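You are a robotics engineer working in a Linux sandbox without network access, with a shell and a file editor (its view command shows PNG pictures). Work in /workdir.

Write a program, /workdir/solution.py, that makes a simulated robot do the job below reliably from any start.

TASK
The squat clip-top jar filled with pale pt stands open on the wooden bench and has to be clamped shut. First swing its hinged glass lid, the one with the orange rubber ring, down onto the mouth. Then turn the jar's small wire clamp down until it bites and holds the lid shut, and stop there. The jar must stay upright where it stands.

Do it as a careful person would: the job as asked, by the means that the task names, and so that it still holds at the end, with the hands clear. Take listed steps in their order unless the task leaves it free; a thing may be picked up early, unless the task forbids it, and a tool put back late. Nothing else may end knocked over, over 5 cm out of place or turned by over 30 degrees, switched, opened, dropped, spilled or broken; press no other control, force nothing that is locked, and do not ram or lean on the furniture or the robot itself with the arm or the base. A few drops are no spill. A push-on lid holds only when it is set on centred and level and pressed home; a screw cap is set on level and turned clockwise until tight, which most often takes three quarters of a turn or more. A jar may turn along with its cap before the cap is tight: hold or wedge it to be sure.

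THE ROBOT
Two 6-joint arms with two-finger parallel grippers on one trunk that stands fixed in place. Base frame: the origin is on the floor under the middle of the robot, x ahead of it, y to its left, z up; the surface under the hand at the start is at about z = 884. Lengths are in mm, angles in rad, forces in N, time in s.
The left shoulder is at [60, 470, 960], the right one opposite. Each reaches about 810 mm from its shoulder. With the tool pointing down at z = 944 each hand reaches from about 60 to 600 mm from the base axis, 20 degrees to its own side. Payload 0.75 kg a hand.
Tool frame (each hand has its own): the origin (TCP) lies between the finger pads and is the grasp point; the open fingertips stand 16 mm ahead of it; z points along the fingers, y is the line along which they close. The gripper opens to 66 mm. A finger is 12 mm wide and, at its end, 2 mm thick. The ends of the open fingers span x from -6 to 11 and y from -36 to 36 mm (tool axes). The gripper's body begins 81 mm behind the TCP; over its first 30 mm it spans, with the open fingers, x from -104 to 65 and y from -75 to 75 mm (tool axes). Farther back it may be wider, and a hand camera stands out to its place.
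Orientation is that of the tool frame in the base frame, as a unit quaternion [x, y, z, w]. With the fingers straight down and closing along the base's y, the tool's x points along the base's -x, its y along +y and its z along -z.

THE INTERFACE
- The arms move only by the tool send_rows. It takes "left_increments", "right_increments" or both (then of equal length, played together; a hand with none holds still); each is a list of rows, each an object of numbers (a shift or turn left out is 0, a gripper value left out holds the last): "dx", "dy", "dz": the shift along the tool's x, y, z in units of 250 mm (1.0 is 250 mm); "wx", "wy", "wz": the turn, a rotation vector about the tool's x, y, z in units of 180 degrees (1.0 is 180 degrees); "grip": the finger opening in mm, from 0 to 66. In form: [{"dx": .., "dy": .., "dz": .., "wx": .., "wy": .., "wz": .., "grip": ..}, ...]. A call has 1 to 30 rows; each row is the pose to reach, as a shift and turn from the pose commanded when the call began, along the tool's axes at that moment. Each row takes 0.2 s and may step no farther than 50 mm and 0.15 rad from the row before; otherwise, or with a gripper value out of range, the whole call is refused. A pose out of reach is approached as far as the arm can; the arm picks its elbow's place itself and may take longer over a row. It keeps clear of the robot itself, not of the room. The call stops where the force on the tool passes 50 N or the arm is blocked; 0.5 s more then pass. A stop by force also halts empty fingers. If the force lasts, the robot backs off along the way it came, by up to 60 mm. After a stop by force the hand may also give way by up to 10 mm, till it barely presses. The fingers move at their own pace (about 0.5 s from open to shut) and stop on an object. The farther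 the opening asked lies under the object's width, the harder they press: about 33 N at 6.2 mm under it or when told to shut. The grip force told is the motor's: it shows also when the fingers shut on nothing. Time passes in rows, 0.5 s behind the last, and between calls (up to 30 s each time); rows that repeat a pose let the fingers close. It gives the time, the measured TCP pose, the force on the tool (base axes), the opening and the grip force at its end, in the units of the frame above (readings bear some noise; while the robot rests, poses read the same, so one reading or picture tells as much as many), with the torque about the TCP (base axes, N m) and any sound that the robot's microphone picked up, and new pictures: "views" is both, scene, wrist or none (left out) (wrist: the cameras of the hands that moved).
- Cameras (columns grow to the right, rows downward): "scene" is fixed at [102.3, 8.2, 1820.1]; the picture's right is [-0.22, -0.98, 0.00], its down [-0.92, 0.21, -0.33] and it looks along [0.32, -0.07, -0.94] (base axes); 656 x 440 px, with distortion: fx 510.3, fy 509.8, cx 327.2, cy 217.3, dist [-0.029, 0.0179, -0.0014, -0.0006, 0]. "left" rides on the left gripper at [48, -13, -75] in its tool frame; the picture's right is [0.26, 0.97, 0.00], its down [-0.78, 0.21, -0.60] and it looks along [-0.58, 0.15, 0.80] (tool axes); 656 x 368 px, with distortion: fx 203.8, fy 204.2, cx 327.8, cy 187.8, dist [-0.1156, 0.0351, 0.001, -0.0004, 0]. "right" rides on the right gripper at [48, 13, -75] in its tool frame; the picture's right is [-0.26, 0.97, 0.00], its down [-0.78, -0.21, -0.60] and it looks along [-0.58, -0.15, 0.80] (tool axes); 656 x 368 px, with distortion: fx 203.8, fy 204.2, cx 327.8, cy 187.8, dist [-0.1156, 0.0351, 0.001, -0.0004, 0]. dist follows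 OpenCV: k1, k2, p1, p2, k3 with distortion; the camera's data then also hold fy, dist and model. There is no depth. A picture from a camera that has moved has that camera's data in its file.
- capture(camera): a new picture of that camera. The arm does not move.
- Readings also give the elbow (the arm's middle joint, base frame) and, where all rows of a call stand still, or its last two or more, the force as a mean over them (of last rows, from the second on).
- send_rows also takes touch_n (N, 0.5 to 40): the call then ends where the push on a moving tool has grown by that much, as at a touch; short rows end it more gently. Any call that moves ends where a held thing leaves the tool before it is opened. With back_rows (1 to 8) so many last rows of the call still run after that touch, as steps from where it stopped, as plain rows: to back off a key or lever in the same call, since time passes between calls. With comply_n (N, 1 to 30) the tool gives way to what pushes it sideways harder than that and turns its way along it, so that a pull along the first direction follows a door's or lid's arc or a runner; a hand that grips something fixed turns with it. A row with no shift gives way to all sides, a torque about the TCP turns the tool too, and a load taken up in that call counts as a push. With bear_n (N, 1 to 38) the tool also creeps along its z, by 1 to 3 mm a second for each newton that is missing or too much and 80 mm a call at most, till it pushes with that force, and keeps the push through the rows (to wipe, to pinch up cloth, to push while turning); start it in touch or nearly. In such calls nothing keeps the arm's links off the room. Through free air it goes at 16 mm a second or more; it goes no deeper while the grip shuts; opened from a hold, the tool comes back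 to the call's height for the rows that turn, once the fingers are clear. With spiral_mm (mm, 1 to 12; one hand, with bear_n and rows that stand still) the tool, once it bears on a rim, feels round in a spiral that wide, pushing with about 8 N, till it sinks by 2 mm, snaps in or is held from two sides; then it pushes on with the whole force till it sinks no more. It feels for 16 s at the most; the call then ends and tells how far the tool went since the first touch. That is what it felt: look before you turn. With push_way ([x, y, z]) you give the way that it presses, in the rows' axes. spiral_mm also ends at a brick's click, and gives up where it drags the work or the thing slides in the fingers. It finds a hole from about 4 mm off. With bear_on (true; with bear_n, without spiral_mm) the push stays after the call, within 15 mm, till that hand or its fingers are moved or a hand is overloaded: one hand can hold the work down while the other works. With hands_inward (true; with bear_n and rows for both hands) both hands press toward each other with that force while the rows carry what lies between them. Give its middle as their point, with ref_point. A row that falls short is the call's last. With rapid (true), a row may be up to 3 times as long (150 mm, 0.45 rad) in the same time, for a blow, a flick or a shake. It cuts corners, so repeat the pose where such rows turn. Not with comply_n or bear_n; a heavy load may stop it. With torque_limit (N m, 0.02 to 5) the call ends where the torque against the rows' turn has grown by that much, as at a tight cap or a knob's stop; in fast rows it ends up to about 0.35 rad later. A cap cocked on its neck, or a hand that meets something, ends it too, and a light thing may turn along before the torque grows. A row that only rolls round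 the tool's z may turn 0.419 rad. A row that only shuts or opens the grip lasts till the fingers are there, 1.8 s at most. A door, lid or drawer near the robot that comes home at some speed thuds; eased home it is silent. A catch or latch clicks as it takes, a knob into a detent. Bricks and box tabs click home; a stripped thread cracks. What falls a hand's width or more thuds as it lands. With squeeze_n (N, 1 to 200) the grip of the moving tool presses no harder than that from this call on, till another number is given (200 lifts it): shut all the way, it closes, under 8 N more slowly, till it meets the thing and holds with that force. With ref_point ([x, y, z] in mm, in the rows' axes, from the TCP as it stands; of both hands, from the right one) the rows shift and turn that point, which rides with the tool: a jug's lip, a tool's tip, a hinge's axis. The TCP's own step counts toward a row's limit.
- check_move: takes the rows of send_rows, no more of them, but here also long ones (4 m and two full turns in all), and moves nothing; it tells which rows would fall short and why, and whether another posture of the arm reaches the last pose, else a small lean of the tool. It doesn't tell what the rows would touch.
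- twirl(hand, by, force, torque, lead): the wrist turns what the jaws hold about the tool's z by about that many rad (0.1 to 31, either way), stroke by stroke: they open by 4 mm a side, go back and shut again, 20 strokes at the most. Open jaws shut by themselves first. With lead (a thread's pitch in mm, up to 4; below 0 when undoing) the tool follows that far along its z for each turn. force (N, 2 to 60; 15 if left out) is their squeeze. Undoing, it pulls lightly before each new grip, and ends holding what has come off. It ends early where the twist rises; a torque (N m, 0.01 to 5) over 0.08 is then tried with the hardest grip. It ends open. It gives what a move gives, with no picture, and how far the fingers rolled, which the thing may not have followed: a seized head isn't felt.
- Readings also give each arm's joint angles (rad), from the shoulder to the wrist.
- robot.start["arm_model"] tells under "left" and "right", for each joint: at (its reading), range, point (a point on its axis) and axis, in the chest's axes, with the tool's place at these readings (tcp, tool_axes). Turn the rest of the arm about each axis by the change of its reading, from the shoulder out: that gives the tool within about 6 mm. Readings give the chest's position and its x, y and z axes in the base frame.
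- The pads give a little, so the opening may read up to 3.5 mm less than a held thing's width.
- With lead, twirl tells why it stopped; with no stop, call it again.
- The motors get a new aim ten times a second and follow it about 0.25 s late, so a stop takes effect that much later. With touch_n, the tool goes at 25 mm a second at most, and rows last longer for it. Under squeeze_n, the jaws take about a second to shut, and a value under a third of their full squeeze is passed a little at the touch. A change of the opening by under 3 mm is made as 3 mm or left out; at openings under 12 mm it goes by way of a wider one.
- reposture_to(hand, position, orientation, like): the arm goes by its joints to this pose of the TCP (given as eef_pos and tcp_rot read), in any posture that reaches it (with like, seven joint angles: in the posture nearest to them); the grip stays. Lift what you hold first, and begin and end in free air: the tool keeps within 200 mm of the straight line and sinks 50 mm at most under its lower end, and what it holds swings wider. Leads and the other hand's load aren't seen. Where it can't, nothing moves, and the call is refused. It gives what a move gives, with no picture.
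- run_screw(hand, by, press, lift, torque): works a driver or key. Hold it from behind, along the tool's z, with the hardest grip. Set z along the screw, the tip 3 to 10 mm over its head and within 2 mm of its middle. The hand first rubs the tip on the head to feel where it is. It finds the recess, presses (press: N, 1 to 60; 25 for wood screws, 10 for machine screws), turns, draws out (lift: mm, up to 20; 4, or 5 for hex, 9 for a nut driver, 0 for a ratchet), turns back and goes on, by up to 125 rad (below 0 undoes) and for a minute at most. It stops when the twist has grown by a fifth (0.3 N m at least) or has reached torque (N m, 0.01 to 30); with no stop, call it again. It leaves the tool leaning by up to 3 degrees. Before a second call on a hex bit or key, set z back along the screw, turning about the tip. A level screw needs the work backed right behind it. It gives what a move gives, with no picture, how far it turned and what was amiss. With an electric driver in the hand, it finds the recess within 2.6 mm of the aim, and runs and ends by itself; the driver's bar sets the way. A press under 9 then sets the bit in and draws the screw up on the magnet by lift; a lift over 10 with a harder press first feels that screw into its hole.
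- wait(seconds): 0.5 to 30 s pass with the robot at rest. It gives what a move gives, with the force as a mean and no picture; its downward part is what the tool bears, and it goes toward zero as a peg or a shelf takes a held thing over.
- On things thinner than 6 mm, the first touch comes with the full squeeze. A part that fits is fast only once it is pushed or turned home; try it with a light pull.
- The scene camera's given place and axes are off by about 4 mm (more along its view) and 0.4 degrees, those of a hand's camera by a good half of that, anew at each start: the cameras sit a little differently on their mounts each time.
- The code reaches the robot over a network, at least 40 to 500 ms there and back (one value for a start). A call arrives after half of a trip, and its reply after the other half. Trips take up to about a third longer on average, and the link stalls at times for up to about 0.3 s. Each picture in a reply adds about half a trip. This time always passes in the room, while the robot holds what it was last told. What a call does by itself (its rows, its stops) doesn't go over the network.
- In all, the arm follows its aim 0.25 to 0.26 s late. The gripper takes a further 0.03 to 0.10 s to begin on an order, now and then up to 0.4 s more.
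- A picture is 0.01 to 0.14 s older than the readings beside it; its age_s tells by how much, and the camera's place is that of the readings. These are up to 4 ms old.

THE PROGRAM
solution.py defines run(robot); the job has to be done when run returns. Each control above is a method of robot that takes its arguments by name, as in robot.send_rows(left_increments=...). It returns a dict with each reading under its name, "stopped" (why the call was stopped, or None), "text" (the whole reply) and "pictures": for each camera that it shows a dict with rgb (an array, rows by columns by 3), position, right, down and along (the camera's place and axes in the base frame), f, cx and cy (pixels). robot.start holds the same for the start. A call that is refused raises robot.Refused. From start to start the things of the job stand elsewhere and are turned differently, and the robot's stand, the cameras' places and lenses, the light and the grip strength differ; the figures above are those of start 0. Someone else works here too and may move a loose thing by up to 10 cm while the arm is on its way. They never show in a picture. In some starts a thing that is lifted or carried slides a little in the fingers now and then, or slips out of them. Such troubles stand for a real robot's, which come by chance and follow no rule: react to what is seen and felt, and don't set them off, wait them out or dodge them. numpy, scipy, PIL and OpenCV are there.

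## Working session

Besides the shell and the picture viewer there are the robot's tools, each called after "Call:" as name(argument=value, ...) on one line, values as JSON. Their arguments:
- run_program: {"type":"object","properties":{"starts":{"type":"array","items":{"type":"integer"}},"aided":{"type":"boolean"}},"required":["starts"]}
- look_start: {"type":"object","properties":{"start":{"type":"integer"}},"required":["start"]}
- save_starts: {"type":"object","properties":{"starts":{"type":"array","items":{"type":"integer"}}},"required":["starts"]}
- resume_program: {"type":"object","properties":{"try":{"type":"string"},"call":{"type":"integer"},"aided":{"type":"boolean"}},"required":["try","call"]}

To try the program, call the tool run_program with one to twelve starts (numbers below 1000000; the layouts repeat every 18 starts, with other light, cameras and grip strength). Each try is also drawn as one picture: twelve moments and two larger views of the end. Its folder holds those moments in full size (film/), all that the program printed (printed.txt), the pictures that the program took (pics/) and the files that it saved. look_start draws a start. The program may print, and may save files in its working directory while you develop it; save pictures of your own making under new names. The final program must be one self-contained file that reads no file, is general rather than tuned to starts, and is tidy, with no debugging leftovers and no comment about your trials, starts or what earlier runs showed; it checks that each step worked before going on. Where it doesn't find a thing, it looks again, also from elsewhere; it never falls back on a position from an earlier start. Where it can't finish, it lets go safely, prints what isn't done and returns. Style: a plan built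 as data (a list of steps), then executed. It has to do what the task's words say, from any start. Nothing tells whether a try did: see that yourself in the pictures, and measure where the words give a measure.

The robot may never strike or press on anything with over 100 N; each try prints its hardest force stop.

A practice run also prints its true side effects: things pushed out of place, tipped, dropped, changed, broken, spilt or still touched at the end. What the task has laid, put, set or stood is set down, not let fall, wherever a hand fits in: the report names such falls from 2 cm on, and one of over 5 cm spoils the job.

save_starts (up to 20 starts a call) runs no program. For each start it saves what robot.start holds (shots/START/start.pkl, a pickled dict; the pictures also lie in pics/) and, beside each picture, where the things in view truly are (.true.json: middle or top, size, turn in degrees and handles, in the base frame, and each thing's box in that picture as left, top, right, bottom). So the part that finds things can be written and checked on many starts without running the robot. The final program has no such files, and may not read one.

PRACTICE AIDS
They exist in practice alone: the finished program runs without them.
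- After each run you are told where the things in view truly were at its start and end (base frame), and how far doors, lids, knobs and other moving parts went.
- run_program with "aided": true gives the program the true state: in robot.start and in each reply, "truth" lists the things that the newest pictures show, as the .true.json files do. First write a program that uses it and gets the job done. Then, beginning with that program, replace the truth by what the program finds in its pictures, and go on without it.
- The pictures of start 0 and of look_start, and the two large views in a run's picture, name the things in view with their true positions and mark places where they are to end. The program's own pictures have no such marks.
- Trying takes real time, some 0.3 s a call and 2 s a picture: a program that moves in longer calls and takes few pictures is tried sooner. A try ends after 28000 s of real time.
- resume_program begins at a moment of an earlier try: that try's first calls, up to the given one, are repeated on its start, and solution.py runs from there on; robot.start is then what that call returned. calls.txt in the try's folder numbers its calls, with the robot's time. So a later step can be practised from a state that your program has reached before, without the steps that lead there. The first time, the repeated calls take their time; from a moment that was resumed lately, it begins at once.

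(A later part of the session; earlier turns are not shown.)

```bash
cd /workdir && cat src/d_kin.py src/e_hand.py src/f_plan.py
```

```text
# ---------------------------------------------------------------------------- the arms

JOINTS = [0, 1, 3, 4, 5, 6]                                  # the readings that are real joints
BENT = np.array([0, 0, np.pi / 2, 0, np.pi / 2, 0])          # forearm level, fingers down
TIP = 16.0                                                   # fingertips ahead of the TCP
OPEN = 66.0
CAMERA = np.array([48, 0, -75 - TIP])                        # a hand's camera, from the fingertips
GAZE = np.array([-0.2, 0, 0.98])                             # where the open fingers leave it a free view

# Balls (x, y, z, radius) in the tool frame that cover the shut fingers and the rest of the hand.
FINGER_BALLS = np.array([[0, 0, 11, 6], [0, 0, 2, 9], [0, 0, -9, 12], [0, 0, -23, 17],
                         [0, 0, -40, 23], [0, 0, -60, 33]])
BODY_BALLS = np.array([[0, -56, -95, 25], [0, -25, -97, 28], [0, 25, -97, 28], [0, 56, -95, 25],
                       [54, -13, -84, 15], [54, 13, -84, 15], [-92, 0, -125, 36], [-48, 0, -135, 26],
                       [0, 0, -135, 36], [0, 0, -170, 36], [0, 0, -205, 40]])
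FOREARM_SHARES, FOREARM_RADIUS = np.linspace(0, 0.85, 6), 38.0
RADII = np.r_[FINGER_BALLS[:, 3], FINGER_BALLS[:, 3], BODY_BALLS[:, 3], [FOREARM_RADIUS] * len(FOREARM_SHARES)]
IS_FINGER = np.arange(len(RADII)) < 2 * len(FINGER_BALLS)


class Chain:
    """Kinematics of one arm, for single postures or arrays of them.  Positions are the fingertips'."""

    def __init__(self, start, side):
        model = start["arm_model"][side]
        chest, origin = np.array(start["chest axes"]).T, np.array(start["chest position"])
        self.limits = np.array(model["range"])[JOINTS]
        self.at = np.array(model["at"])[JOINTS]
        self.points = np.array(model["point"])[JOINTS] @ chest.T + origin
        self.axes = np.array(model["axis"])[JOINTS] @ chest.T
        self.axes /= length(self.axes)[:, None]
        self.tool = Rotation.from_matrix(chest @ np.array(model["tool_axes"]).T).as_matrix()
        self.tip = chest @ model["tcp"] + origin + TIP * self.tool[:, 2]
        self.tip, self.tool, self.points, self.axes = self.links(BENT)
        self.at = BENT
        self.shoulder = self.points[1]

    def links(self, q):
        """Fingertip, tool axes, and a point and the axis of each joint."""
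        rot, shift = turn(UP, 0 * q[..., 0]), 0 * q[..., :3]
        points, axes = [], []
        for i, (point, axis) in enumerate(zip(self.points, self.axes)):
            points.append(rot @ point + shift)
            axes.append(rot @ axis)
            rot = rot @ turn(axis, q[..., i] - self.at[i])
            shift = points[-1] - rot @ point
        return rot @ self.tip + shift, rot @ self.tool, np.stack(points, -2), np.stack(axes, -2)

    def pose(self, q):
        return self.links(q)[:2]

    def posture(self, tip, tool):
        """Joint angles with the elbow up; NaN where the pose is out of reach."""
        a = self.axes
        upper, fore = self.points[2] - self.shoulder, self.points[4] - self.points[2]
        rest = tool @ self.tool.T
        reach = tip + rest @ (self.points[4] - self.tip) - self.shoulder
        cosine = (length(reach) ** 2 - upper @ upper - fore @ fore) / (2 * length(upper) * length(fore))
        q0 = angle_about(a[0], upper + fore, reach)
        q2 = np.arccos(np.where(np.abs(cosine) < 1, cosine, np.nan)) - angle_about(a[2], upper, fore)
        q1 = angle_about(a[1], upper + turn(a[2], q2) @ fore, apply(turn(a[0], -q0), reach))
        rest = back(turn(a[0], q0) @ turn(a[1], q1) @ turn(a[2], q2)) @ rest
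        q3 = angle_about(a[3], a[5], rest @ a[5])
        rest = turn(a[3], -q3) @ rest
        q4 = angle_about(a[4], a[5], rest @ a[5])
        q5 = angle_about(a[5], a[4], turn(a[4], -q4) @ rest @ a[4])
        return np.stack([q0, q1, q2, q3, q4, q5], -1) + BENT

    def slack(self, q):
        """Angle left to the nearest joint limit, to a stretched elbow or to a straight wrist."""
        low = np.maximum(self.limits[:, 0], [-np.pi, -np.pi, 0.4, -np.pi, 0.2, -np.pi])
        return np.nan_to_num(np.minimum(q - low, self.limits[:, 1] - q).min(-1), nan=-1.0)

    def balls(self, q, opening=0.0):
        """Middles of the balls (see RADII) that cover the hand and the forearm."""
        tip, tool, points, _ = self.links(q)
        spread = Y * opening / 2
        hand = np.vstack([FINGER_BALLS[:, :3] - spread, FINGER_BALLS[:, :3] + spread, BODY_BALLS[:, :3]])
        elbow, wrist = points[..., 2:3, :], points[..., 4:5, :]
        return np.concatenate([tip[..., None, :] + (hand - TIP * UP) @ back(tool),
                               elbow + (wrist - elbow) * FOREARM_SHARES[:, None]], -2)

    def leaning(self, point, tilt, swing=0.0, roll=0.0):
        """Tool axes: fingers down, tilted away from the shoulder, swung aside and rolled."""
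        heading = angle_about(UP, X, point - self.shoulder) + swing
        return turn(UP, heading) @ turn(Y, np.pi - np.asarray(tilt)) @ turn(UP, roll)


# How far a command has to lie from each joint to move it down or up, before anything is learnt.
JOINT_LAG = np.array([[-3, -17, -13, -4, -6, -4], [3, 15, 3, 4, 2, 4]]) / 1000
JOINT_STIFFNESS = np.array([300, 250, 415, 100, 250, 100]) * 1000


class Hand:
    """One arm: turns postures and forces into commands that make up for its soft, dragging joints."""

    def __init__(self, start, side):
        self.side, self.chain = side, Chain(start, side)
        self.read(start)
        self.relax()
        self.offset = np.zeros(3)                            # true minus read place of the fingertips
        self.stance = None                                   # tool axes for the work at hand
        self.way_out = None                                  # shift that frees the fingers from the jar

    def read(self, reply):
        self.q = np.array(reply[f"{self.side}_joint angles"])[JOINTS]
        self.opening = reply[f"{self.side}_finger_gap"]
        self.tip, self.tool = self.chain.pose(self.q)

    def relax(self):
        """Take it that the arm is commanded to where it is, as at the start and after a stop."""
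        self.aim = self.sent = self.q
        self.lag, self.heading, self.push = JOINT_LAG.copy(), np.zeros(6), np.zeros(3)

    def balls(self):
        return self.chain.balls(self.q, self.opening)

    def miss(self):
        return self.tip - self.chain.pose(self.aim)[0]

    def posture(self, tip, tool):
        """The posture, or postures, that truly bring the fingertips there."""
        q = self.chain.posture(tip - self.offset, tool)
        if np.min(self.chain.slack(q)) < -0.05:
            raise Trouble(f"the {self.side} hand cannot reach its place")
        return q

    def divide(self, postures, step, twist):
        """The same way in pieces of at most that length and that turn, without its first posture."""
        pieces = []
        for a, b in zip(postures, postures[1:]):
            tips, tools = self.chain.pose(np.linspace(a, b, 9))
            turns = Rotation.from_matrix(back(tools[:-1]) @ tools[1:]).magnitude()
            count = 8 * max(length(np.diff(tips, axis=0)).max() / step, turns.max() / twist)
            pieces += list(np.linspace(a, b, int(count) + 2)[1:])
        return pieces

    def commands(self, way, push=(0, 0, 0)):
        """Commands that lead along the way while the fingertips' force changes to `push`."""
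        commands = []
        for q, force in zip(way, np.linspace(self.push, push, len(way) + 1)[1:]):
            self.heading = np.clip(self.heading + (q - self.aim) / 0.0015, -1, 1)
            lag = self.lag[0] + (self.lag[1] - self.lag[0]) * (1 + self.heading) / 2
            tip, _, points, axes = self.chain.links(q)
            commands.append(q + lag + np.cross(axes, tip - points) @ force / JOINT_STIFFNESS)
            self.aim, self.push = q, force
        return self.divide([self.sent, *commands, commands[-1]], 44.0, 0.14)

    def rows(self, commands):
        tips, tools = self.chain.pose(np.array([self.sent, *commands]))
        centres = tips - TIP * tools[..., 2]
        shifts = (centres[1:] - centres[0]) @ tools[0] / 250
        turns = Rotation.from_matrix(tools[0].T @ tools[1:]).as_rotvec() / np.pi
        self.sent = commands[-1]
        return [dict(zip(("dx", "dy", "dz", "wx", "wy", "wz"), row)) for row in np.hstack([shifts, turns]).tolist()]

    def learn(self):
        """After a move through free air: correct the lag of each joint for the way it went."""
        went = np.array([self.heading < -0.9, self.heading > 0.9])
        self.lag += 0.6 * went * np.clip(self.aim - self.q, -0.025, 0.025)


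# ---------------------------------------------------------------------------- choosing the moves

# Points on the outside of the shut fingers, from the fingertips, in tool axes.
FINGER_HULL = np.array([[i * (6 + 0.24 * depth), j * (2 + 0.3 * depth), -depth]
                        for depth in (0, 4, 8, 13, 19, 26, 34, 44, 56, 70)
                        for i in (-1, 0, 1) for j in (-1, 0, 1) if i or j])
LID_ANGLES = np.radians(np.linspace(125, 9, 12))
CLAMP_ANGLES = np.radians(np.linspace(80, 10, 8))
# Tilts, swings and rolls of a hand (see Chain.leaning) from which one is picked for each job.
STANCES = np.radians(list(itertools.product(range(10, 81, 7), range(-75, 76, 15), range(-150, 151, 30))))


def touch(jar, part, spot, tool):
    """The fingertip place at which the fingers just touch the outside of the lid or the lever."""
    normal = UP if part == "lid" else X
    axes = jar.frame(part)[1].T @ tool
    tip = spot + 4 * axes[..., 2] * (1 - normal)
    hull = tip[..., None, :] + FINGER_HULL @ back(axes)
    over = length(hull[..., :2]) < JAR_RADIUS if part == "lid" else np.abs(hull[..., 1]) < LEVER_HALF[1] + 2
    lift = np.where(over, (spot - hull) @ normal, 0).max(-1)
    return jar.place(part, tip + lift[..., None] * normal)


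def lid_way(jar, tool):
    """From behind the open lid over the hinge down to the mouth."""
    tips = [touch(replace(jar, lid=angle), "lid", [15, 0, LID_TOP], tool) for angle in LID_ANGLES]
    return np.array([tips[0] - 32 * jar.front - 8 * UP, *tips])


def clamp_way(jar, tool):
    """From above the lever down to where it begins to bite, ending near its free end."""
    tips = [touch(replace(jar, clamp=angle), "clamp", PIVOT + [4, 0, -arm], tool)
            for angle, arm in zip(CLAMP_ANGLES, np.linspace(27, 32.5, len(CLAMP_ANGLES)))]
    return np.array([tips[0] + 5 * jar.front + 25 * UP, *tips])


def hold_way(jar, tool):
    """From above the shut lid down onto it, a little towards the hinge."""
    tip = touch(replace(jar, lid=0), "lid", [-8, 0, LID_TOP], tool)
    return np.array([tip + 35 * UP, tip])


def view_point(jar, tool, distance=200):
    """The fingertip place from which the hand's camera sees the jar between the open fingers."""
    focus = jar.place("body", [-25, 0, 20] if jar.is_open else [22, 0, -8])
    return focus - apply(tool, CAMERA + (distance + 35 * jar.is_open) * GAZE)


def clearance(balls, jar, touched=(), other=None):
    """The least room between an arm and the jar, whatever stands on the bench, and the other arm."""
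    room = jar.gap(balls) - RADII - 16
    parts = [part for part in ("body", "lid", "clamp") if part not in touched]
    room[..., IS_FINGER] = jar.gap(balls[..., IS_FINGER, :], parts) - RADII[IS_FINGER]
    aside = length((balls - jar.place("body", [30, 0, 0]))[..., :2])
    floor = jar.bench + np.interp(aside, [60, 90], [15, CLUTTER_HEIGHT])
    least = np.minimum(room, balls[..., 2] - RADII - floor).min(-1)
    return least if other is None else np.minimum(least, distance_between(balls, other) - 20)


def distance_between(balls, other):
    """The least distance between two arms; fingers may come nearer to each other than bodies."""
    apart = length(balls[..., :, None, :] - other[..., None, :, :]) - RADII[:, None] - RADII
    return (apart + 10 * IS_FINGER[:, None] + 10 * IS_FINGER).min((-1, -2))


def rate_stances(chain, jar, way, touched):
    """Tool axes, cost and the arm's balls along the way, for each stance that can follow the way."""
    tools = chain.leaning(jar.mouth, *STANCES.T)
    q = chain.posture(np.concatenate([way(jar, tools), view_point(jar, tools)[None]]), tools)
    slack = chain.slack(q).min(0)
    able = (slack > 0.04) & (np.ptp(np.nan_to_num(q), axis=0).max(-1) < 1.5)
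    tools, q, slack, (_, swing, roll) = tools[able], q[:, able], slack[able], STANCES[able].T
    balls = chain.balls(q)
    room = clearance(balls, jar, touched).min(0)
    beyond = (balls[..., 0] + RADII).max((0, -1), initial=0) - jar.mouth[0]
    cost = (12 * np.maximum(0.3 - slack, 0) + 0.1 * np.maximum(15 - room, 0) + 0.5 * np.maximum(3 - room, 0)
            + 0.02 * np.maximum(beyond - 90, 0) + 0.6 * swing ** 2 + 0.15 * np.abs(roll))
    return tools, cost, balls


def choose_lid_stance(hands, jar):
    """The hand and the tool axes that meet the back of the open lid most squarely."""
    options = []
    for hand in hands:
        tools, cost, _ = rate_stances(hand.chain, jar, lid_way, ["lid"])
        facing = -tools[..., 2] @ replace(jar, lid=LID_OPEN).frame("lid")[1][:, 2]
        options += zip(cost + 5 * np.maximum(0.3 - facing, 0), itertools.repeat(hand), tools)
    if not options:
        raise Trouble("the lid is out of reach")
    return min(options, key=lambda option: option[0])[1:]


def choose_clamp_stances(hands, jar):
    """(hand, tool axes) for the clamp and for the lid, such that the two arms keep apart."""
    options = []
    for pusher, holder in (hands, hands[::-1]):
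        tools, cost, balls = rate_stances(pusher.chain, jar, clamp_way, ["clamp"])
        cost += 8 * np.maximum(0.45 + tools[..., 2] @ jar.front, 0)
        holds, hold_cost, hold_balls = rate_stances(holder.chain, jar, hold_way, ["lid"])
        hold_cost += 2 * (1 + holds[:, 2, 2])
        best = np.argsort(hold_cost)[:150]
        for i in np.argsort(cost)[:40 if len(best) else 0]:
            apart = distance_between(balls[[0, -2, -1], i][:, None], hold_balls[1, best]).min(0)
            apart = np.minimum(apart, distance_between(balls[-1, i], hold_balls[:, best]).min(0))
            total = cost[i] + hold_cost[best] + 0.04 * np.maximum(70 - apart, 0) + 0.3 * np.maximum(40 - apart, 0)
            options.append((total.min(), (pusher, tools[i]), (holder, holds[best[total.argmin()]])))
    if not options:
        raise Trouble("the jar is out of reach of the two hands")
    return min(options, key=lambda option: option[0])[1:]


def sight_gap(eye, jar, balls):
    """How far the balls of an arm keep from the line of sight to the jar."""
    line = (eye - jar.mouth)[..., None, :]
    share = np.clip(np.sum((balls - jar.mouth) * line, -1) / np.sum(line * line, -1), 0, 1)
    return (length(balls - jar.mouth - share[..., None] * line) - RADII).min(-1)


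def watch_posture(chain, jar, others, eye):
    """A posture from which to watch the jar, high above it and clear of the other arm and camera."""
    tools = chain.leaning(jar.mouth, *STANCES.T)
    tips = view_point(jar, tools, 270)
    q, cameras = chain.posture(tips, tools), tips + apply(tools, CAMERA)
    able = chain.slack(q) > 0.1
    if not able.any():
        return rest_posture(chain)
    q, cameras, (_, swing, roll) = q[able], cameras[able], STANCES[able].T
    balls, sight = chain.balls(q, OPEN), (cameras - jar.mouth) / length(cameras - jar.mouth)[:, None]
    wishes = [(130, (balls[..., 2] - RADII).min(-1) - jar.mouth[2], 0.3),
              (80, np.min([distance_between(balls, other) for other in others], 0), 0.3),
              (0, jar.mouth[0] + 40 - (balls[..., 0] + RADII).max(-1), 0.05),
              (70, sight_gap(cameras, jar, others[0]), 0.03),
              (90, sight_gap(eye, jar, balls), 0.01),
              (0.4, sight @ -jar.frame("lid")[1][:, 2] if jar.is_open else 1, 6),
              (0.3, chain.slack(q), 10)]
    cost = sum(weight * np.maximum(wanted - value, 0) for wanted, value, weight in wishes)
    return q[np.argmin(cost + 0.6 * swing ** 2 + 0.3 * np.abs(roll))]


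def rest_posture(chain):
    """Drawn back high over the bench's edge, out of the way of the other arm and the cameras."""
    tip = chain.shoulder + [220, -np.sign(chain.shoulder[1]) * 130, 190]
    return chain.posture(tip, chain.leaning(tip, 0.3))


def route(hand, goal, jar, other):
    """The shortest of some ways to the goal that keeps clear of the jar and of the other arm."""
    chain = hand.chain

    def detours(q):
        tip, tool = chain.pose(q)
        away = (tip - jar.mouth) * [1, 1, 0]
        away /= max(length(away), 30)
        shifts = [-70 * tool[:, 2], 40 * away - 70 * tool[:, 2], 30 * away + 70 * UP - 30 * tool[:, 2],
                  110 * UP - 60 * tool[:, 2]]
        return [[]] + [[via] for via in chain.posture(tip + shifts, tool) if chain.slack(via) > 0]

    ends = clearance(chain.balls(np.array([hand.aim, goal]), hand.opening), jar, other=other.balls())
    options = []
    for legs in itertools.product(detours(hand.aim), ([], [rest_posture(chain)]), detours(goal)):
        way = [hand.aim, *itertools.chain(*legs), goal]
        balls = chain.balls(np.vstack([np.linspace(a, b, 14) for a, b in zip(way, way[1:])]), hand.opening)
        travel = np.r_[0, np.cumsum(length(np.diff(balls, axis=0)).max(-1))]
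        wanted = np.minimum(np.minimum(ends[0] + 0.1 * travel, ends[1] + 0.1 * (travel[-1] - travel)), 25)
        lacking = np.max(wanted - clearance(balls, jar, other=other.balls()))
        options.append((travel[-1] + 100 * max(lacking - 2, 0), lacking, way[1:]))
    return min(options, key=lambda option: option[0])[1:]
```

```bash
cd /workdir && cat src/g_job.py; cat dbg.py; cat lg.sh
```

```text
# ---------------------------------------------------------------------------- the robot at work

PLAIN, FAINT = 0.56, 0.46                                    # scores of a sure and of a usable sighting
# Doubts about the jar: x, y, z, yaw, lid, clamp, size.
ANYWHERE = np.array([85, 125, 10, 9, 0.12, 0.2, 0.015])
NEARBY = np.array([15, 15, 4, 0.06, 0.05, 0.15, 0.003])
KNOWN = np.array([4, 4, 4, 0.02, 0.05, 0.15, 0.003])
WORK_AREA = Jar(np.array([460, 0, 884 + JAR_HEIGHT]), 0.0)   # middle of what both hands reach on the bench


class Job:
    """The robot, what it has learnt about the jar, and what it has done so far."""

    def __init__(self, robot):
        self.robot = robot
        self.hands = [Hand(robot.start, side) for side in SIDES]
        self.eye = np.array(robot.start["pictures"]["scene"]["position"])
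        self.jar = self.worker = None
        self.clicked, self.presses = False, 0

    def other(self, hand):
        return self.hands[1 - self.hands.index(hand)]

    @property
    def helper(self):
        return self.other(self.worker)

    def listen(self, reply):
        self.clicked |= any(line.startswith("heard") and "click" in line for line in reply["text"].splitlines())
        return reply

    def drive(self, commands, **fingers):
        """Play the commands of one hand, or of both together."""
        for first in range(0, max(map(len, commands.values())), 30):
            rows = {f"{hand.side}_increments": [dict(row, **fingers) for row in hand.rows(own[first:first + 30])]
                    for hand, own in commands.items() if own[first:]}
            reply = self.listen(self.robot.send_rows(**rows))
            for hand in self.hands:
                hand.read(reply)
            if reply["stopped"] or any(np.abs(hand.q - hand.sent).max() > 0.2 for hand in commands):
                for hand in self.hands:
                    hand.relax()
                raise Trouble(f"an arm was held up ({reply['stopped'] or 'it fell short'})")

    def move(self, hand, postures, step=22.0, free=True):
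        """Go through the postures, `step` mm a row."""
        self.drive({hand: hand.commands(hand.divide([hand.aim, *postures], step, 0.11))})
        if free:
            hand.learn()

    def travel(self, hand, goal):
        """Go round the jar and the other arm, which first makes room if it has to and may."""
        other, jar = self.other(hand), self.jar or WORK_AREA
        lacking, way = route(hand, goal, jar, other)
        if lacking > 8 and other.way_out is None:
            self.move(other, route(other, rest_posture(other.chain), jar, hand)[1])
            way = route(hand, goal, jar, other)[1]
        self.move(hand, way)

    def grip(self, hand, opening):
        for _ in range(3):
            if abs(hand.opening - opening) < 5:
                return
            self.drive({hand: [hand.sent] * 4}, grip=opening)
        raise Trouble(f"the {hand.side} fingers do not follow")

    def limber(self, hands):
        """Rock the joints a little in free air, to learn how much they drag in this posture."""
        homes = {hand: hand.aim for hand in hands}
        for by in (0.015, -0.015, 0.02, 0):
            self.drive({hand: hand.commands(np.linspace(hand.aim, home + by * np.array([1, -1, 1, 1, -1, 1]), 4)[1:])
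                        for hand, home in homes.items()})
            for hand in hands:
                hand.learn()

    def picture(self, hand=None):
        """A new picture of that hand's camera or else of the fixed one."""
        name = hand.side if hand else "scene"
        data = self.listen(self.robot.capture(camera=name))["pictures"][name]
        return Picture(data, (5, 0.04), hand.tip - 80 * hand.tool[:, 2]) if hand else Picture(data)

    def look(self, hand, **state):
        """Update the jar, expected in that state, and the hand's offset; the scores of the two cameras."""
        jar, doubt = replace(self.jar, **state), NEARBY
        far = find(self.picture(), [jar], doubt, 4)
        if far.score > PLAIN:
            jar, doubt = replace(far.jar, clamp=jar.clamp), KNOWN
            self.jar = jar
        near = find(self.picture(hand), [jar], doubt, 5)
        if near.score > FAINT:
            self.jar, hand.offset = near.jar, near.truly(hand.tip) - hand.tip
        return far.score, near.score

    def sees(self, hand, **state):
        """Whether the jar shows in that state where it was."""
        before = self.jar
        far, near = self.look(hand, **state)
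        stayed = length(self.jar.mouth - before.mouth) < 20 and self.jar.front @ before.front > 0.98
        return stayed and (far > PLAIN or near > FAINT)


# ---------------------------------------------------------------------------- the steps

def search(picture, last):
    """The best sighting in any state of lid and clamp: near the jar's last place or else anywhere."""
    def states(jar):
        return [replace(jar, lid=lid, clamp=clamp)
                for lid, clamp in np.radians([(125, 80), (102, 60), (0, 80), (0, 42), (0, 5)])]

    near = last and find(picture, states(last), NEARBY * [1, 1, 1, 2, 1, 1, 1], 3)
    return near if near and near.score > PLAIN + 0.06 else find(picture, states(WORK_AREA), ANYWHERE, 8)


def find_jar(job):
    """Look with the fixed camera and, while that leaves doubt, with the hands from several places."""
    best = search(job.picture(), job.jar)
    for shift in (None, None, [0, -130, 0], [0, 130, 0], [100, -60, 0], [-60, 60, 0]):
        if best.score > PLAIN + 0.06:
            break
        spot = best.jar if shift is None else replace(WORK_AREA, mouth=WORK_AREA.mouth + shift)
        job.worker = job.helper if job.worker else min(job.hands, key=lambda hand: length(hand.tip - spot.mouth))
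        job.travel(job.helper, rest_posture(job.helper.chain))
        job.travel(job.worker, watch_posture(job.worker.chain, spot, [job.helper.balls()], job.eye))
        job.grip(job.worker, OPEN)
        best = max((search(job.picture(hand), job.jar) for hand in (job.worker, None)), key=lambda seen: seen.score)
    job.jar = best.jar if best.score > FAINT else None


def reach_behind_lid(job):
    job.worker, job.worker.stance = choose_lid_stance(job.hands, job.jar)
    hand, watcher = job.worker, job.helper
    hand.offset = np.zeros(3)
    ready = hand.posture(view_point(job.jar, hand.stance), hand.stance)
    way = hand.posture(lid_way(job.jar, hand.stance), hand.stance)
    job.travel(watcher, watch_posture(watcher.chain, job.jar, hand.chain.balls(np.array([*way[::3], ready])), job.eye))
    job.grip(watcher, OPEN)
    job.grip(hand, 0)
    job.travel(hand, ready)
    job.limber([hand])
    if not job.sees(watcher):
        raise Trouble("the jar is no longer where it was")
    job.travel(hand, hand.posture(lid_way(job.jar, hand.stance)[0], hand.stance))


def swing_lid(job):
    hand = job.worker
    hand.way_out = 30 * UP - 10 * hand.stance[:, 2]
    job.move(hand, hand.posture(lid_way(job.jar, hand.stance), hand.stance), step=6)
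    back_off(job, hand)
    job.jar = replace(job.jar, lid=0)
    job.travel(hand, hand.posture(view_point(job.jar, hand.stance), hand.stance))


def face_jar(job):
    """Bring both hands to where they see the jar, already turned as they will work."""
    first = job.worker or job.hands[0]
    (job.worker, job.worker.stance), (_, job.helper.stance) = choose_clamp_stances(job.hands, job.jar)
    for hand in (first, job.other(first), first):
        hand.offset = np.zeros(3)
        goal = hand.posture(view_point(job.jar, hand.stance), hand.stance)
        if np.abs(goal - hand.aim).max() > 0.01:
            job.travel(hand, goal)
        job.grip(hand, OPEN)
    job.limber(job.hands)


def reach_over_lid(job):
    hand = job.helper
    job.grip(hand, 0)
    job.travel(hand, hand.posture(hold_way(job.jar, hand.stance)[0], hand.stance))


def hold_lid(job):
    """Come down on the lid and lean on it from wherever it stops the fingers."""
    hand = job.helper
    hand.way_out = 35 * UP
    job.move(hand, [hand.posture(hand.tip - hand.miss() + hand.offset - hand.way_out, hand.stance)], 4, free=False)
    job.drive({hand: hand.commands([hand.aim] * 6, -14 * UP)})
    if hand.miss()[2] < -14:
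        raise Trouble("the fingers did not meet the lid")
    hand.aim = hand.q
    job.drive({hand: hand.commands([hand.aim] * 3, -18 * UP)})


def lower_clamp(job):
    hand = job.worker
    if job.look(hand)[1] < FAINT:
        raise Trouble("the hand's camera does not show the clamp")
    way = hand.posture(clamp_way(job.jar, hand.stance) + (0, 4, -4)[job.presses % 3] * UP, hand.stance)
    job.grip(hand, 0)
    job.travel(hand, way[0])
    hand.way_out, job.clicked = 20 * job.jar.front - 15 * hand.stance[:, 2], False
    for piece in (way[1:3], way[3:6], way[6:8], way[8:]):
        job.move(hand, piece, 3, free=len(piece) > 1)


def press_clamp(job):
    """Push the lever harder and harder until it clicks, while the other hand holds against that."""
    hand, holder, front = job.worker, job.helper, job.jar.front
    start = hand.tip - hand.miss() + hand.offset
    job.presses += 1
    for force in (5, 8, 13, 19, 25, 31, 37, 43):
        advance = (start - hand.tip - hand.offset) @ front + 2
        if job.clicked or advance > 30:
            break
        # Turning along with the lever leaves the work to the wrist, whose joints drag least.
        tool = turn(np.cross(UP, front), 0.003 * max(force - 8, 0)) @ hand.stance
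        against = 0.5 * force + 0.6 * np.clip(-holder.miss() @ front, -5, 15)
        job.drive({hand: hand.commands(np.linspace(hand.aim, hand.posture(start - advance * front, tool), 5)[1:],
                                       -force * front),
                   holder: holder.commands([holder.aim] * 4, against * front - min(16 + 0.5 * force, 31) * UP)})


def back_off(job, hand):
    if hand.way_out is not None:
        tip, tool = hand.chain.pose(hand.aim)
        goal, hand.way_out = hand.chain.posture(tip + hand.way_out, hand.stance), None
        if hand.chain.slack(goal) > -0.05:
            job.move(hand, [goal], 5)


def let_go(job):
    """Take the force off both hands together, then free the working hand before the holding one."""
    if any(hand.push.any() for hand in job.hands):
        job.drive({hand: hand.commands([hand.aim] * 6, hand.push * UP / 2) for hand in job.hands})
    for hand in (job.worker, job.helper) if job.worker else ():
        if hand.push.any():
            job.drive({hand: hand.commands([hand.aim] * 5)})
        back_off(job, hand)


def stand_back(job):
    let_go(job)
    job.jar = replace(job.jar, clamp=0)
    job.travel(job.helper, rest_posture(job.helper.chain))
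    job.travel(job.worker, job.worker.posture(view_point(job.jar, job.worker.stance), job.worker.stance))
    job.grip(job.worker, OPEN)


def withdraw(job):
    let_go(job)
    for hand in sorted(job.hands, key=lambda hand: -hand.tip[2]):
        if np.abs(rest_posture(hand.chain) - hand.aim).max() > 0.05:
            job.travel(hand, rest_posture(hand.chain))


def lid_open(job):
    return job.jar.is_open


def unclamped(job):
    return not job.clicked or job.jar.clamp > 0.4


@dataclass(frozen=True)
class Step:
    aim: str
    do: callable
    worked: callable
    needed: callable = lambda job: True


PLAN = [
    Step("find the jar", find_jar, lambda job: job.jar is not None),
    Step("reach behind the lid", reach_behind_lid, lambda job: job.sees(job.helper), lid_open),
    Step("swing the lid shut", swing_lid, lambda job: job.sees(job.helper) and not job.jar.is_open, lid_open),
    Step("face the jar with both hands", face_jar, lambda job: job.look(job.helper)[1] > FAINT, unclamped),
    Step("reach over the lid", reach_over_lid, lambda job: job.sees(job.worker), unclamped),
    Step("hold the lid down", hold_lid, lambda job: job.helper.miss()[2] > -5, unclamped),
    Step("turn the clamp down", lower_clamp, lambda job: length(job.worker.miss()) < 15, unclamped),
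    Step("press the clamp until it bites", press_clamp, lambda job: job.clicked, unclamped),
    Step("see that the clamp stays down", stand_back,
         lambda job: max(job.look(job.worker)) > FAINT and not unclamped(job), unclamped),
    Step("take the hands away", withdraw, lambda job: all(job.jar.gap(hand.tip) > 50 for hand in job.hands)),
]
ROUNDS = 5


def carry_out(job, plan):
    """Run the steps that are still needed; what went wrong, or None."""
    for step in plan:
        try:
            if step.needed(job):
                step.do(job)
                if not step.worked(job):
                    raise Trouble("its check failed")
        except (Trouble, job.robot.Refused) as trouble:
            return f"could not {step.aim}: {trouble}"
    return None


def run(robot):
    job = Job(robot)
    for _ in range(ROUNDS):
        failure = carry_out(job, PLAN)
        if failure is None:
            print("Done: the lid is shut and the clamp has clicked home.")
            return
        print(f"Letting go, {failure}.")
        any(carry_out(job, [Step("let go", withdraw, bool)]) is None for _ in range(3))
    print(f"Not done: {failure}.")


import pickle as _pk
LOG=[];TXT=[]
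def say(*a): TXT.append(' '.join(map(str,a)))
def tdict(r): return {t['name']:t for t in r.get('truth',[]) if 'jar' in t['name']}
def tstate(r):
    d=tdict(r); j=d.get('pork pate clip jar',{})
    return 'lid %s clamp %s jar %s yaw %s tilt %s %s'%(d.get('clip jar lid',{}).get('now'),d.get('clip jar clamp',{}).get('now'),j.get('centre'),j.get('yaw'),j.get('tilt'),[l for l in r['text'].split('\n') if not l.startswith(('left_','right_','chest','t:','left joints','right joints'))])
class Spy:
    def __init__(s,robot): s.r=robot; s.start=robot.start; s.Refused=robot.Refused; s.last=robot.start; s.state=robot.start; s.tag=''; s.job=None; s.n=0
    def send_rows(s,**kw):
        r=s.r.send_rows(**kw); s.last=s.state=r; s.n+=1; job=s.job; W=turn(UP,job.jar.yaw) if job.jar else np.eye(3); t=''
        for h in job.hands:
            if h.side+'_increments' in kw:
                h.read(r); f=lambda v:str((v@W).round().astype(int).tolist()).replace(' ','')
                t+=' %s%d tip%s miss%s f%s'%(h.side[0],len(kw[h.side+'_increments']),f(h.tip+h.offset-(job.jar.mouth if job.jar else 0)),f(h.miss()),f(np.array(r[h.side+'_ft_force'])))+(' push'+f(h.push) if h.push.any() else '')
        STATES.append((s.tag,{k:v for k,v in r.items() if k.startswith(('left','right'))},tdict(r),job.jar and vars(job.jar),[h.offset for h in job.hands],job.worker and job.worker.side))
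        say('  ',s.n,t,'|',tstate(r).replace('.0','')); return r
    def capture(s,**kw):
        r=s.r.capture(**kw); s.last=r; c=kw['camera']; s.n+=1
        LOG.append(dict(tag=s.tag,camera=c,pic=r['pictures'][c],truth=tdict(r),state={k:v for k,v in s.state.items() if k.startswith(('left','right'))})); return r
STATES=[]
_run,_find,_Job=run,find,Job
def find(picture,guesses,doubt,tries):
    s=_find(picture,guesses,doubt,tries); j=s.jar
    LOG[-1].update(guess=vars(guesses[0]),doubt=doubt,found=vars(j),error=s.error,score=s.score)
    say('   see',LOG[-1]['camera'],'%.2f'%s.score,' '.join('%.2f'%v for v in s.support().values()),j.mouth.round(),'yaw %.0f lid %.0f clamp %.0f size %.3f'%((np.degrees(j.yaw)+270)%360-180,np.degrees(j.lid),np.degrees(j.clamp),j.size),s.error[:3].round(),np.degrees(s.error[3:]).round(1)); return s
class Job(_Job):
    def __init__(s,robot): super().__init__(robot); robot.job=s
def _tagged(f):
    def g(job): job.robot.tag=f.__name__; say(f.__name__); f(job)
    return g
PLAN=[replace(s,do=_tagged(s.do)) for s in PLAN]
_route=route
def route(hand,*a):
    r=_route(hand,*a); say('   route',hand.side,round(r[0],1),len(r[1])); return r
def run(robot):
    try: _run(Spy(robot))
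    finally:
        _pk.dump(dict(start={k:v for k,v in robot.start.items() if k!='pictures'},log=LOG,states=STATES),open('log.pkl','wb')); open('log.txt','w').write('\n'.join(TXT)+'\n')
#!/bin/bash
# compact log: sightings, step names, and moves inside contact steps
awk '/^[a-z]/{step=$1; print; next} /see/{print; next} /route/{if($3>3)print; next} step~/hold_lid|lower_clamp|press_clamp/ && (/push/ || step=="lower_clamp") {print}' runs/$1/log.txt | sed -e 's/  */ /g; s/ tilt 0 \[\]//; s/lid -0 //; s/\. / /g; s/\.\]/]/g; s/size //' 
```

```bash
cd /workdir && ./lg.sh 016_start11 | head -70 | cut -c1-260; ls runs/016_start11 runs/016_start11/film
```

```text
find_jar
 see scene 0.85 0.92 0.89 0.60 0.82 [425 -0 973] yaw -124 lid 125 clamp 76 1.007 [ 0 0 -1] [-0.1 0 -0 ]
reach_behind_lid
 see scene 0.85 0.92 0.90 0.60 0.82 [425 -0 973] yaw -124 lid 125 clamp 75 1.007 [-0 -0 -0] [-0.1 0 -0 ]
 see left 0.67 0.92 0.44 0.46 0.37 [426 -4 972] yaw -125 lid 127 clamp 78 1.007 [-2 6 2] [-1.7 2 3 ]
 see scene 0.85 0.93 0.89 0.60 0.82 [425 -1 972] yaw -124 lid 125 clamp 77 1.007 [ 0 -0 -0] [-0.1 0 -0 ]
 see left 0.63 0.87 0.44 0.44 0.32 [426 -4 971] yaw -125 lid 126 clamp 81 1.006 [-3 6 2] [-1.7 1.9 3 ]
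swing_lid
 see scene 0.64 0.68 0.48 0.44 0.82 [428 2 969] yaw -125 lid 2 clamp 80 1.005 [-0 -0 2] [ 0 -0.2 -0 ]
 see left 0.53 0.65 0.28 0.61 0.36 [430 -1 968] yaw -125 clamp 80 1.005 [-2 5 3] [-0.2 1.3 2.6]
face_jar
 see scene 0.56 0.67 0.47 0.47 0.43 [429 2 966] yaw -135 lid 1 clamp 85 1.004 [ 0 -0 1] [-0 -0.2 0.1]
 see right 0.59 0.75 0.18 0.64 0.47 [412 13 968] yaw -135 clamp 67 1.005 [ 2 -2 -0] [3.6 5.2 3.4]
reach_over_lid
 see scene 0.45 0.49 0.46 0.43 0.35 [424 6 967] yaw -137 clamp 66 1.004 [-1 0 1] [0.2 0.1 0 ]
 see left 0.60 0.60 0.32 0.58 0.84 [423 -13 969] yaw -130 lid 0 clamp 81 1.004 [-1 3 -2] [-1.3 0.8 -1.8]
find_jar
 see scene 0.64 0.67 0.48 0.44 0.82 [427 -0 968] yaw -125 lid 2 clamp 80 1.004 [-0 -1 1] [-0.1 -0.1 -0 ]
face_jar
 see scene 0.56 0.67 0.48 0.43 0.46 [428 3 966] yaw -124 lid 2 clamp 76 1.003 [-0 -0 2] [ 0.1 -0.1 -0 ]
 see right 0.65 0.73 0.21 0.65 0.80 [427 6 967] yaw -124 lid 0 clamp 79 1.003 [ 1 -5 -2] [ 4 5.4 -4.3]
reach_over_lid
 see scene 0.46 0.49 0.36 0.41 0.48 [428 5 965] yaw -124 clamp 77 1.002 [-0 0 2] [ 0.2 -0.1 0 ]
 see left 0.59 0.59 0.30 0.57 0.82 [429 -8 968] yaw -126 lid 0 clamp 82 1.003 [-0 2 -2] [-1 0.9 1.7]
hold_lid
 51 r7 tip[5,-17,25] miss[2,-4,5] f[-2,-8,22] push[0,0,-14] | clamp 79.9 jar [427, -4, 931] yaw -124
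 52 r4 tip[6,-19,25] miss[1,-2,0] f[0,9,19] push[0,0,-18] | clamp 79.9 jar [427, -4, 931] yaw -124
lower_clamp
 see scene 0.46 0.44 0.47 0.46 0.49 [427 2 967] yaw -125 lid 1 clamp 80 1.002 [ 0 -1 0] [ 0.1 -0.1 -0 ]
 see left 0.58 0.56 0.33 0.60 0.78 [428 -11 968] yaw -127 clamp 80 1.003 [ 0 0 -1] [-1.2 0.9 0.7]
 55 l4 tip[90,-8,78] miss[1,2,0] f[15,-6,-7] | clamp 79.9 jar [427, -4, 931] yaw -124
 56 l4 tip[82,1,12] miss[0,1,-1] f[-4,0,8] | clamp 79.9 jar [427, -4, 931] yaw -124
 57 l13 tip[78,1,-18] miss[1,1,-1] f[-3,1,8] | clamp 60.8 jar [427, -4, 931] yaw -124
 58 l9 tip[75,2,-34] miss[1,2,1] f[-4,3,7] | clamp 31.9 jar [427, -4, 931] yaw -124
 59 l5 tip[66,2,-41] miss[-3,2,3] f[12,-4,2] | clamp 6.9 jar [427, -4, 931] yaw -124
 60 l3 tip[65,2,-48] miss[1,2,0] f[17,-3,1] | clamp 6.3 jar [427, -4, 931] yaw -124
press_clamp
 61 l5 tip[64,3,-48] miss[1,2,-1] f[18,-6,1] push[-5,0,0] r5 tip[10,-22,24] miss[4,-2,0] f[-2,-1,22] push[2,0,-18] | clamp 6.1 jar [428, -5, 931] yaw -124
 62 l5 tip[63,1,-48] miss[1,1,-1] f[21,-6,-1] push[-8,0,0] r5 tip[11,-22,24] miss[4,-2,0] f[2,17,18] push[2,0,-20] | clamp 5.9 jar [429, -6, 931] yaw -123
 63 l5 tip[59,0,-45] miss[-1,0,2] f[1,2,4] push[-13,0,0] r5 tip[13,-22,24] miss[6,-2,0] f[-2,-3,28] push[4,0,-22] | clamp 6.1 jar [432, -8, 931] yaw -122
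 64 l5 tip[56,1,-44] miss[-1,1,3] f[10,0,5] push[-19,0,0] r5 tip[15,-23,24] miss[9,-2,0] f[-1,-2,28] push[7,0,-26] | clamp 5.9 jar [434, -10, 931] yaw -122
 65 l5 tip[51,0,-43] miss[-3,0,5] f[12,0,5] push[-25,0,0] r5 tip[21,-22,24] miss[14,-2,0] f[1,8,27] push[10,0,-28] | clamp 5.8 jar [438, -12, 931] yaw -121
 66 l5 tip[42,-1,-37] miss[-7,-1,10] f[23,-5,1] push[-31,0,0] r5 tip[25,-22,23] miss[18,-1,-1] f[0,4,30] push[12,0,-31] | clamp 6 jar [446, -17, 931] yaw -119
 67 l5 tip[32,0,-35] miss[-8,0,13] f[23,-4,4] push[-37,0,0] r5 tip[22,-22,21] miss[15,-1,-3] f[-6,-5,33] push[16,0,-31] | clamp 5.6 jar [453, -23, 931] yaw -118
 68 l7 tip[35,0,-42] miss[-5,0,6] f[3,-1,3] r7 tip[18,-22,20] miss[11,-1,-3] f[2,0,19] push[0,0,-16] | clamp 6.9 jar [456, -25, 931] yaw -118
find_jar
 see scene 0.59 0.66 0.57 0.52 0.47 [454 -19 968] yaw -118 lid 1 clamp 11 1.002 [-2 1 1] [0.2 0.1 0 ]
 see scene 0.63 0.65 0.57 0.54 0.70 [460 -21 967] yaw 78 lid -2 clamp 27 0.997 [0 0 0] [ 0 -0.1 0 ]
face_jar
 see scene 0.63 0.65 0.57 0.55 0.70 [459 -21 967] yaw 78 lid -2 clamp 27 0.997 [ 0 -0 -0] [ 0 -0.1 -0 ]
 see left 0.59 0.75 0.24 0.61 0.41 [459 -25 969] yaw 79 lid 1 clamp 16 0.996 [ 1 7 -2] [-1 1.8 0.7]
reach_over_lid
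 see scene 0.51 0.49 0.43 0.40 0.67 [458 -23 968] yaw 78 lid -1 clamp 26 0.996 [ 0 -0 0] [-0.1 -0.1 -0 ]
 see right 0.56 0.70 0.31 0.65 0.34 [448 -14 969] yaw 83 clamp 42 0.996 [ 1 -1 0] [ 3.9 4.7 -2.5]
hold_lid
 90 l7 tip[6,-14,24] miss[1,-2,4] f[-6,5,14] push[0,0,-14] | clamp 6.9 jar [459, -28, 931] yaw -118
 91 l4 tip[7,-15,24] miss[1,-1,0] f[-1,0,17] push[0,0,-18] | clamp 6.9 jar [459, -28, 931] yaw -118
lower_clamp
 see scene 0.49 0.44 0.55 0.38 0.68 [457 -21 969] yaw 79 lid -1 clamp 27 0.996 [-1 0 -0] [-0 -0 0.1]
 see right 0.57 0.71 0.31 0.65 0.36 [446 -13 968] yaw 87 lid 0 clamp 42 0.996 [ 0 -0 1] [ 3.6 4.6 -2 ]
 94 r4 tip[33,-79,73] miss[-1,0,-1] f[-16,-8,-4] | clamp 6.9 jar [459, -28, 931] yaw -118
 95 r7 tip[81,2,14] miss[-1,-1,-3] f[-13,-10,-1] | clamp 6.9 jar [459, -28, 931] yaw -118
 96 r13 tip[79,4,-18] miss[1,1,-4] f[7,5,6] | clamp 6.9 jar [459, -28, 931] yaw -118
 97 r7 tip[77,4,-31] miss[0,1,-2] f[17,12,-1] | clamp 6.9 jar [459, -28, 931] yaw -118
 98 r5 tip[71,3,-45] miss[0,0,-6] f[28,19,-1] | clamp 6.9 jar [459, -28, 931] yaw -118
 99 r3 tip[67,3,-45] miss[-1,0,-3] f[28,19,-2] | clamp 6.9 jar [459, -28, 931] yaw -118
press_clamp
 100 l5 tip[7,-16,24] miss[0,-1,0] f[-6,4,18] push[2,0,-18] r5 tip[62,4,-45] miss[-2,1,-3] f[22,14,-3] push[-5,0,0] | clamp 6.9 jar [459, -28, 931] yaw -118
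 101 l5 tip[8,-17,25] miss[0,-1,0] f[-3,4,20] push[4,0,-20] r5 tip[59,1,-46] miss[-1,-2,-4] f[30,17,-3] push[-8,0,0] | clamp 6.9 jar [457, -27, 931] yaw -118
 102 l5 tip[11,-14,24] miss[4,1,-1] f[-2,1,23] push[6,0,-22] r5 tip[49,4,-48] miss[-8,1,-6] f[22,11,-5] push[-13,0,0] | clamp 6.9 jar [449, -24, 931] yaw -118
runs/016_start11:
calls.txt
film
film.png
log.pkl
log.txt
pics
printed.txt
solution.py

runs/016_start11/film:
00_0s.png
01_33s.png
02_53s.png
03_86s.png
04_102s.png
05_139s.png
06_180s.png
07_233s.png
08_274s.png
09_340s.png
10_357s.png
11_397s.png
```

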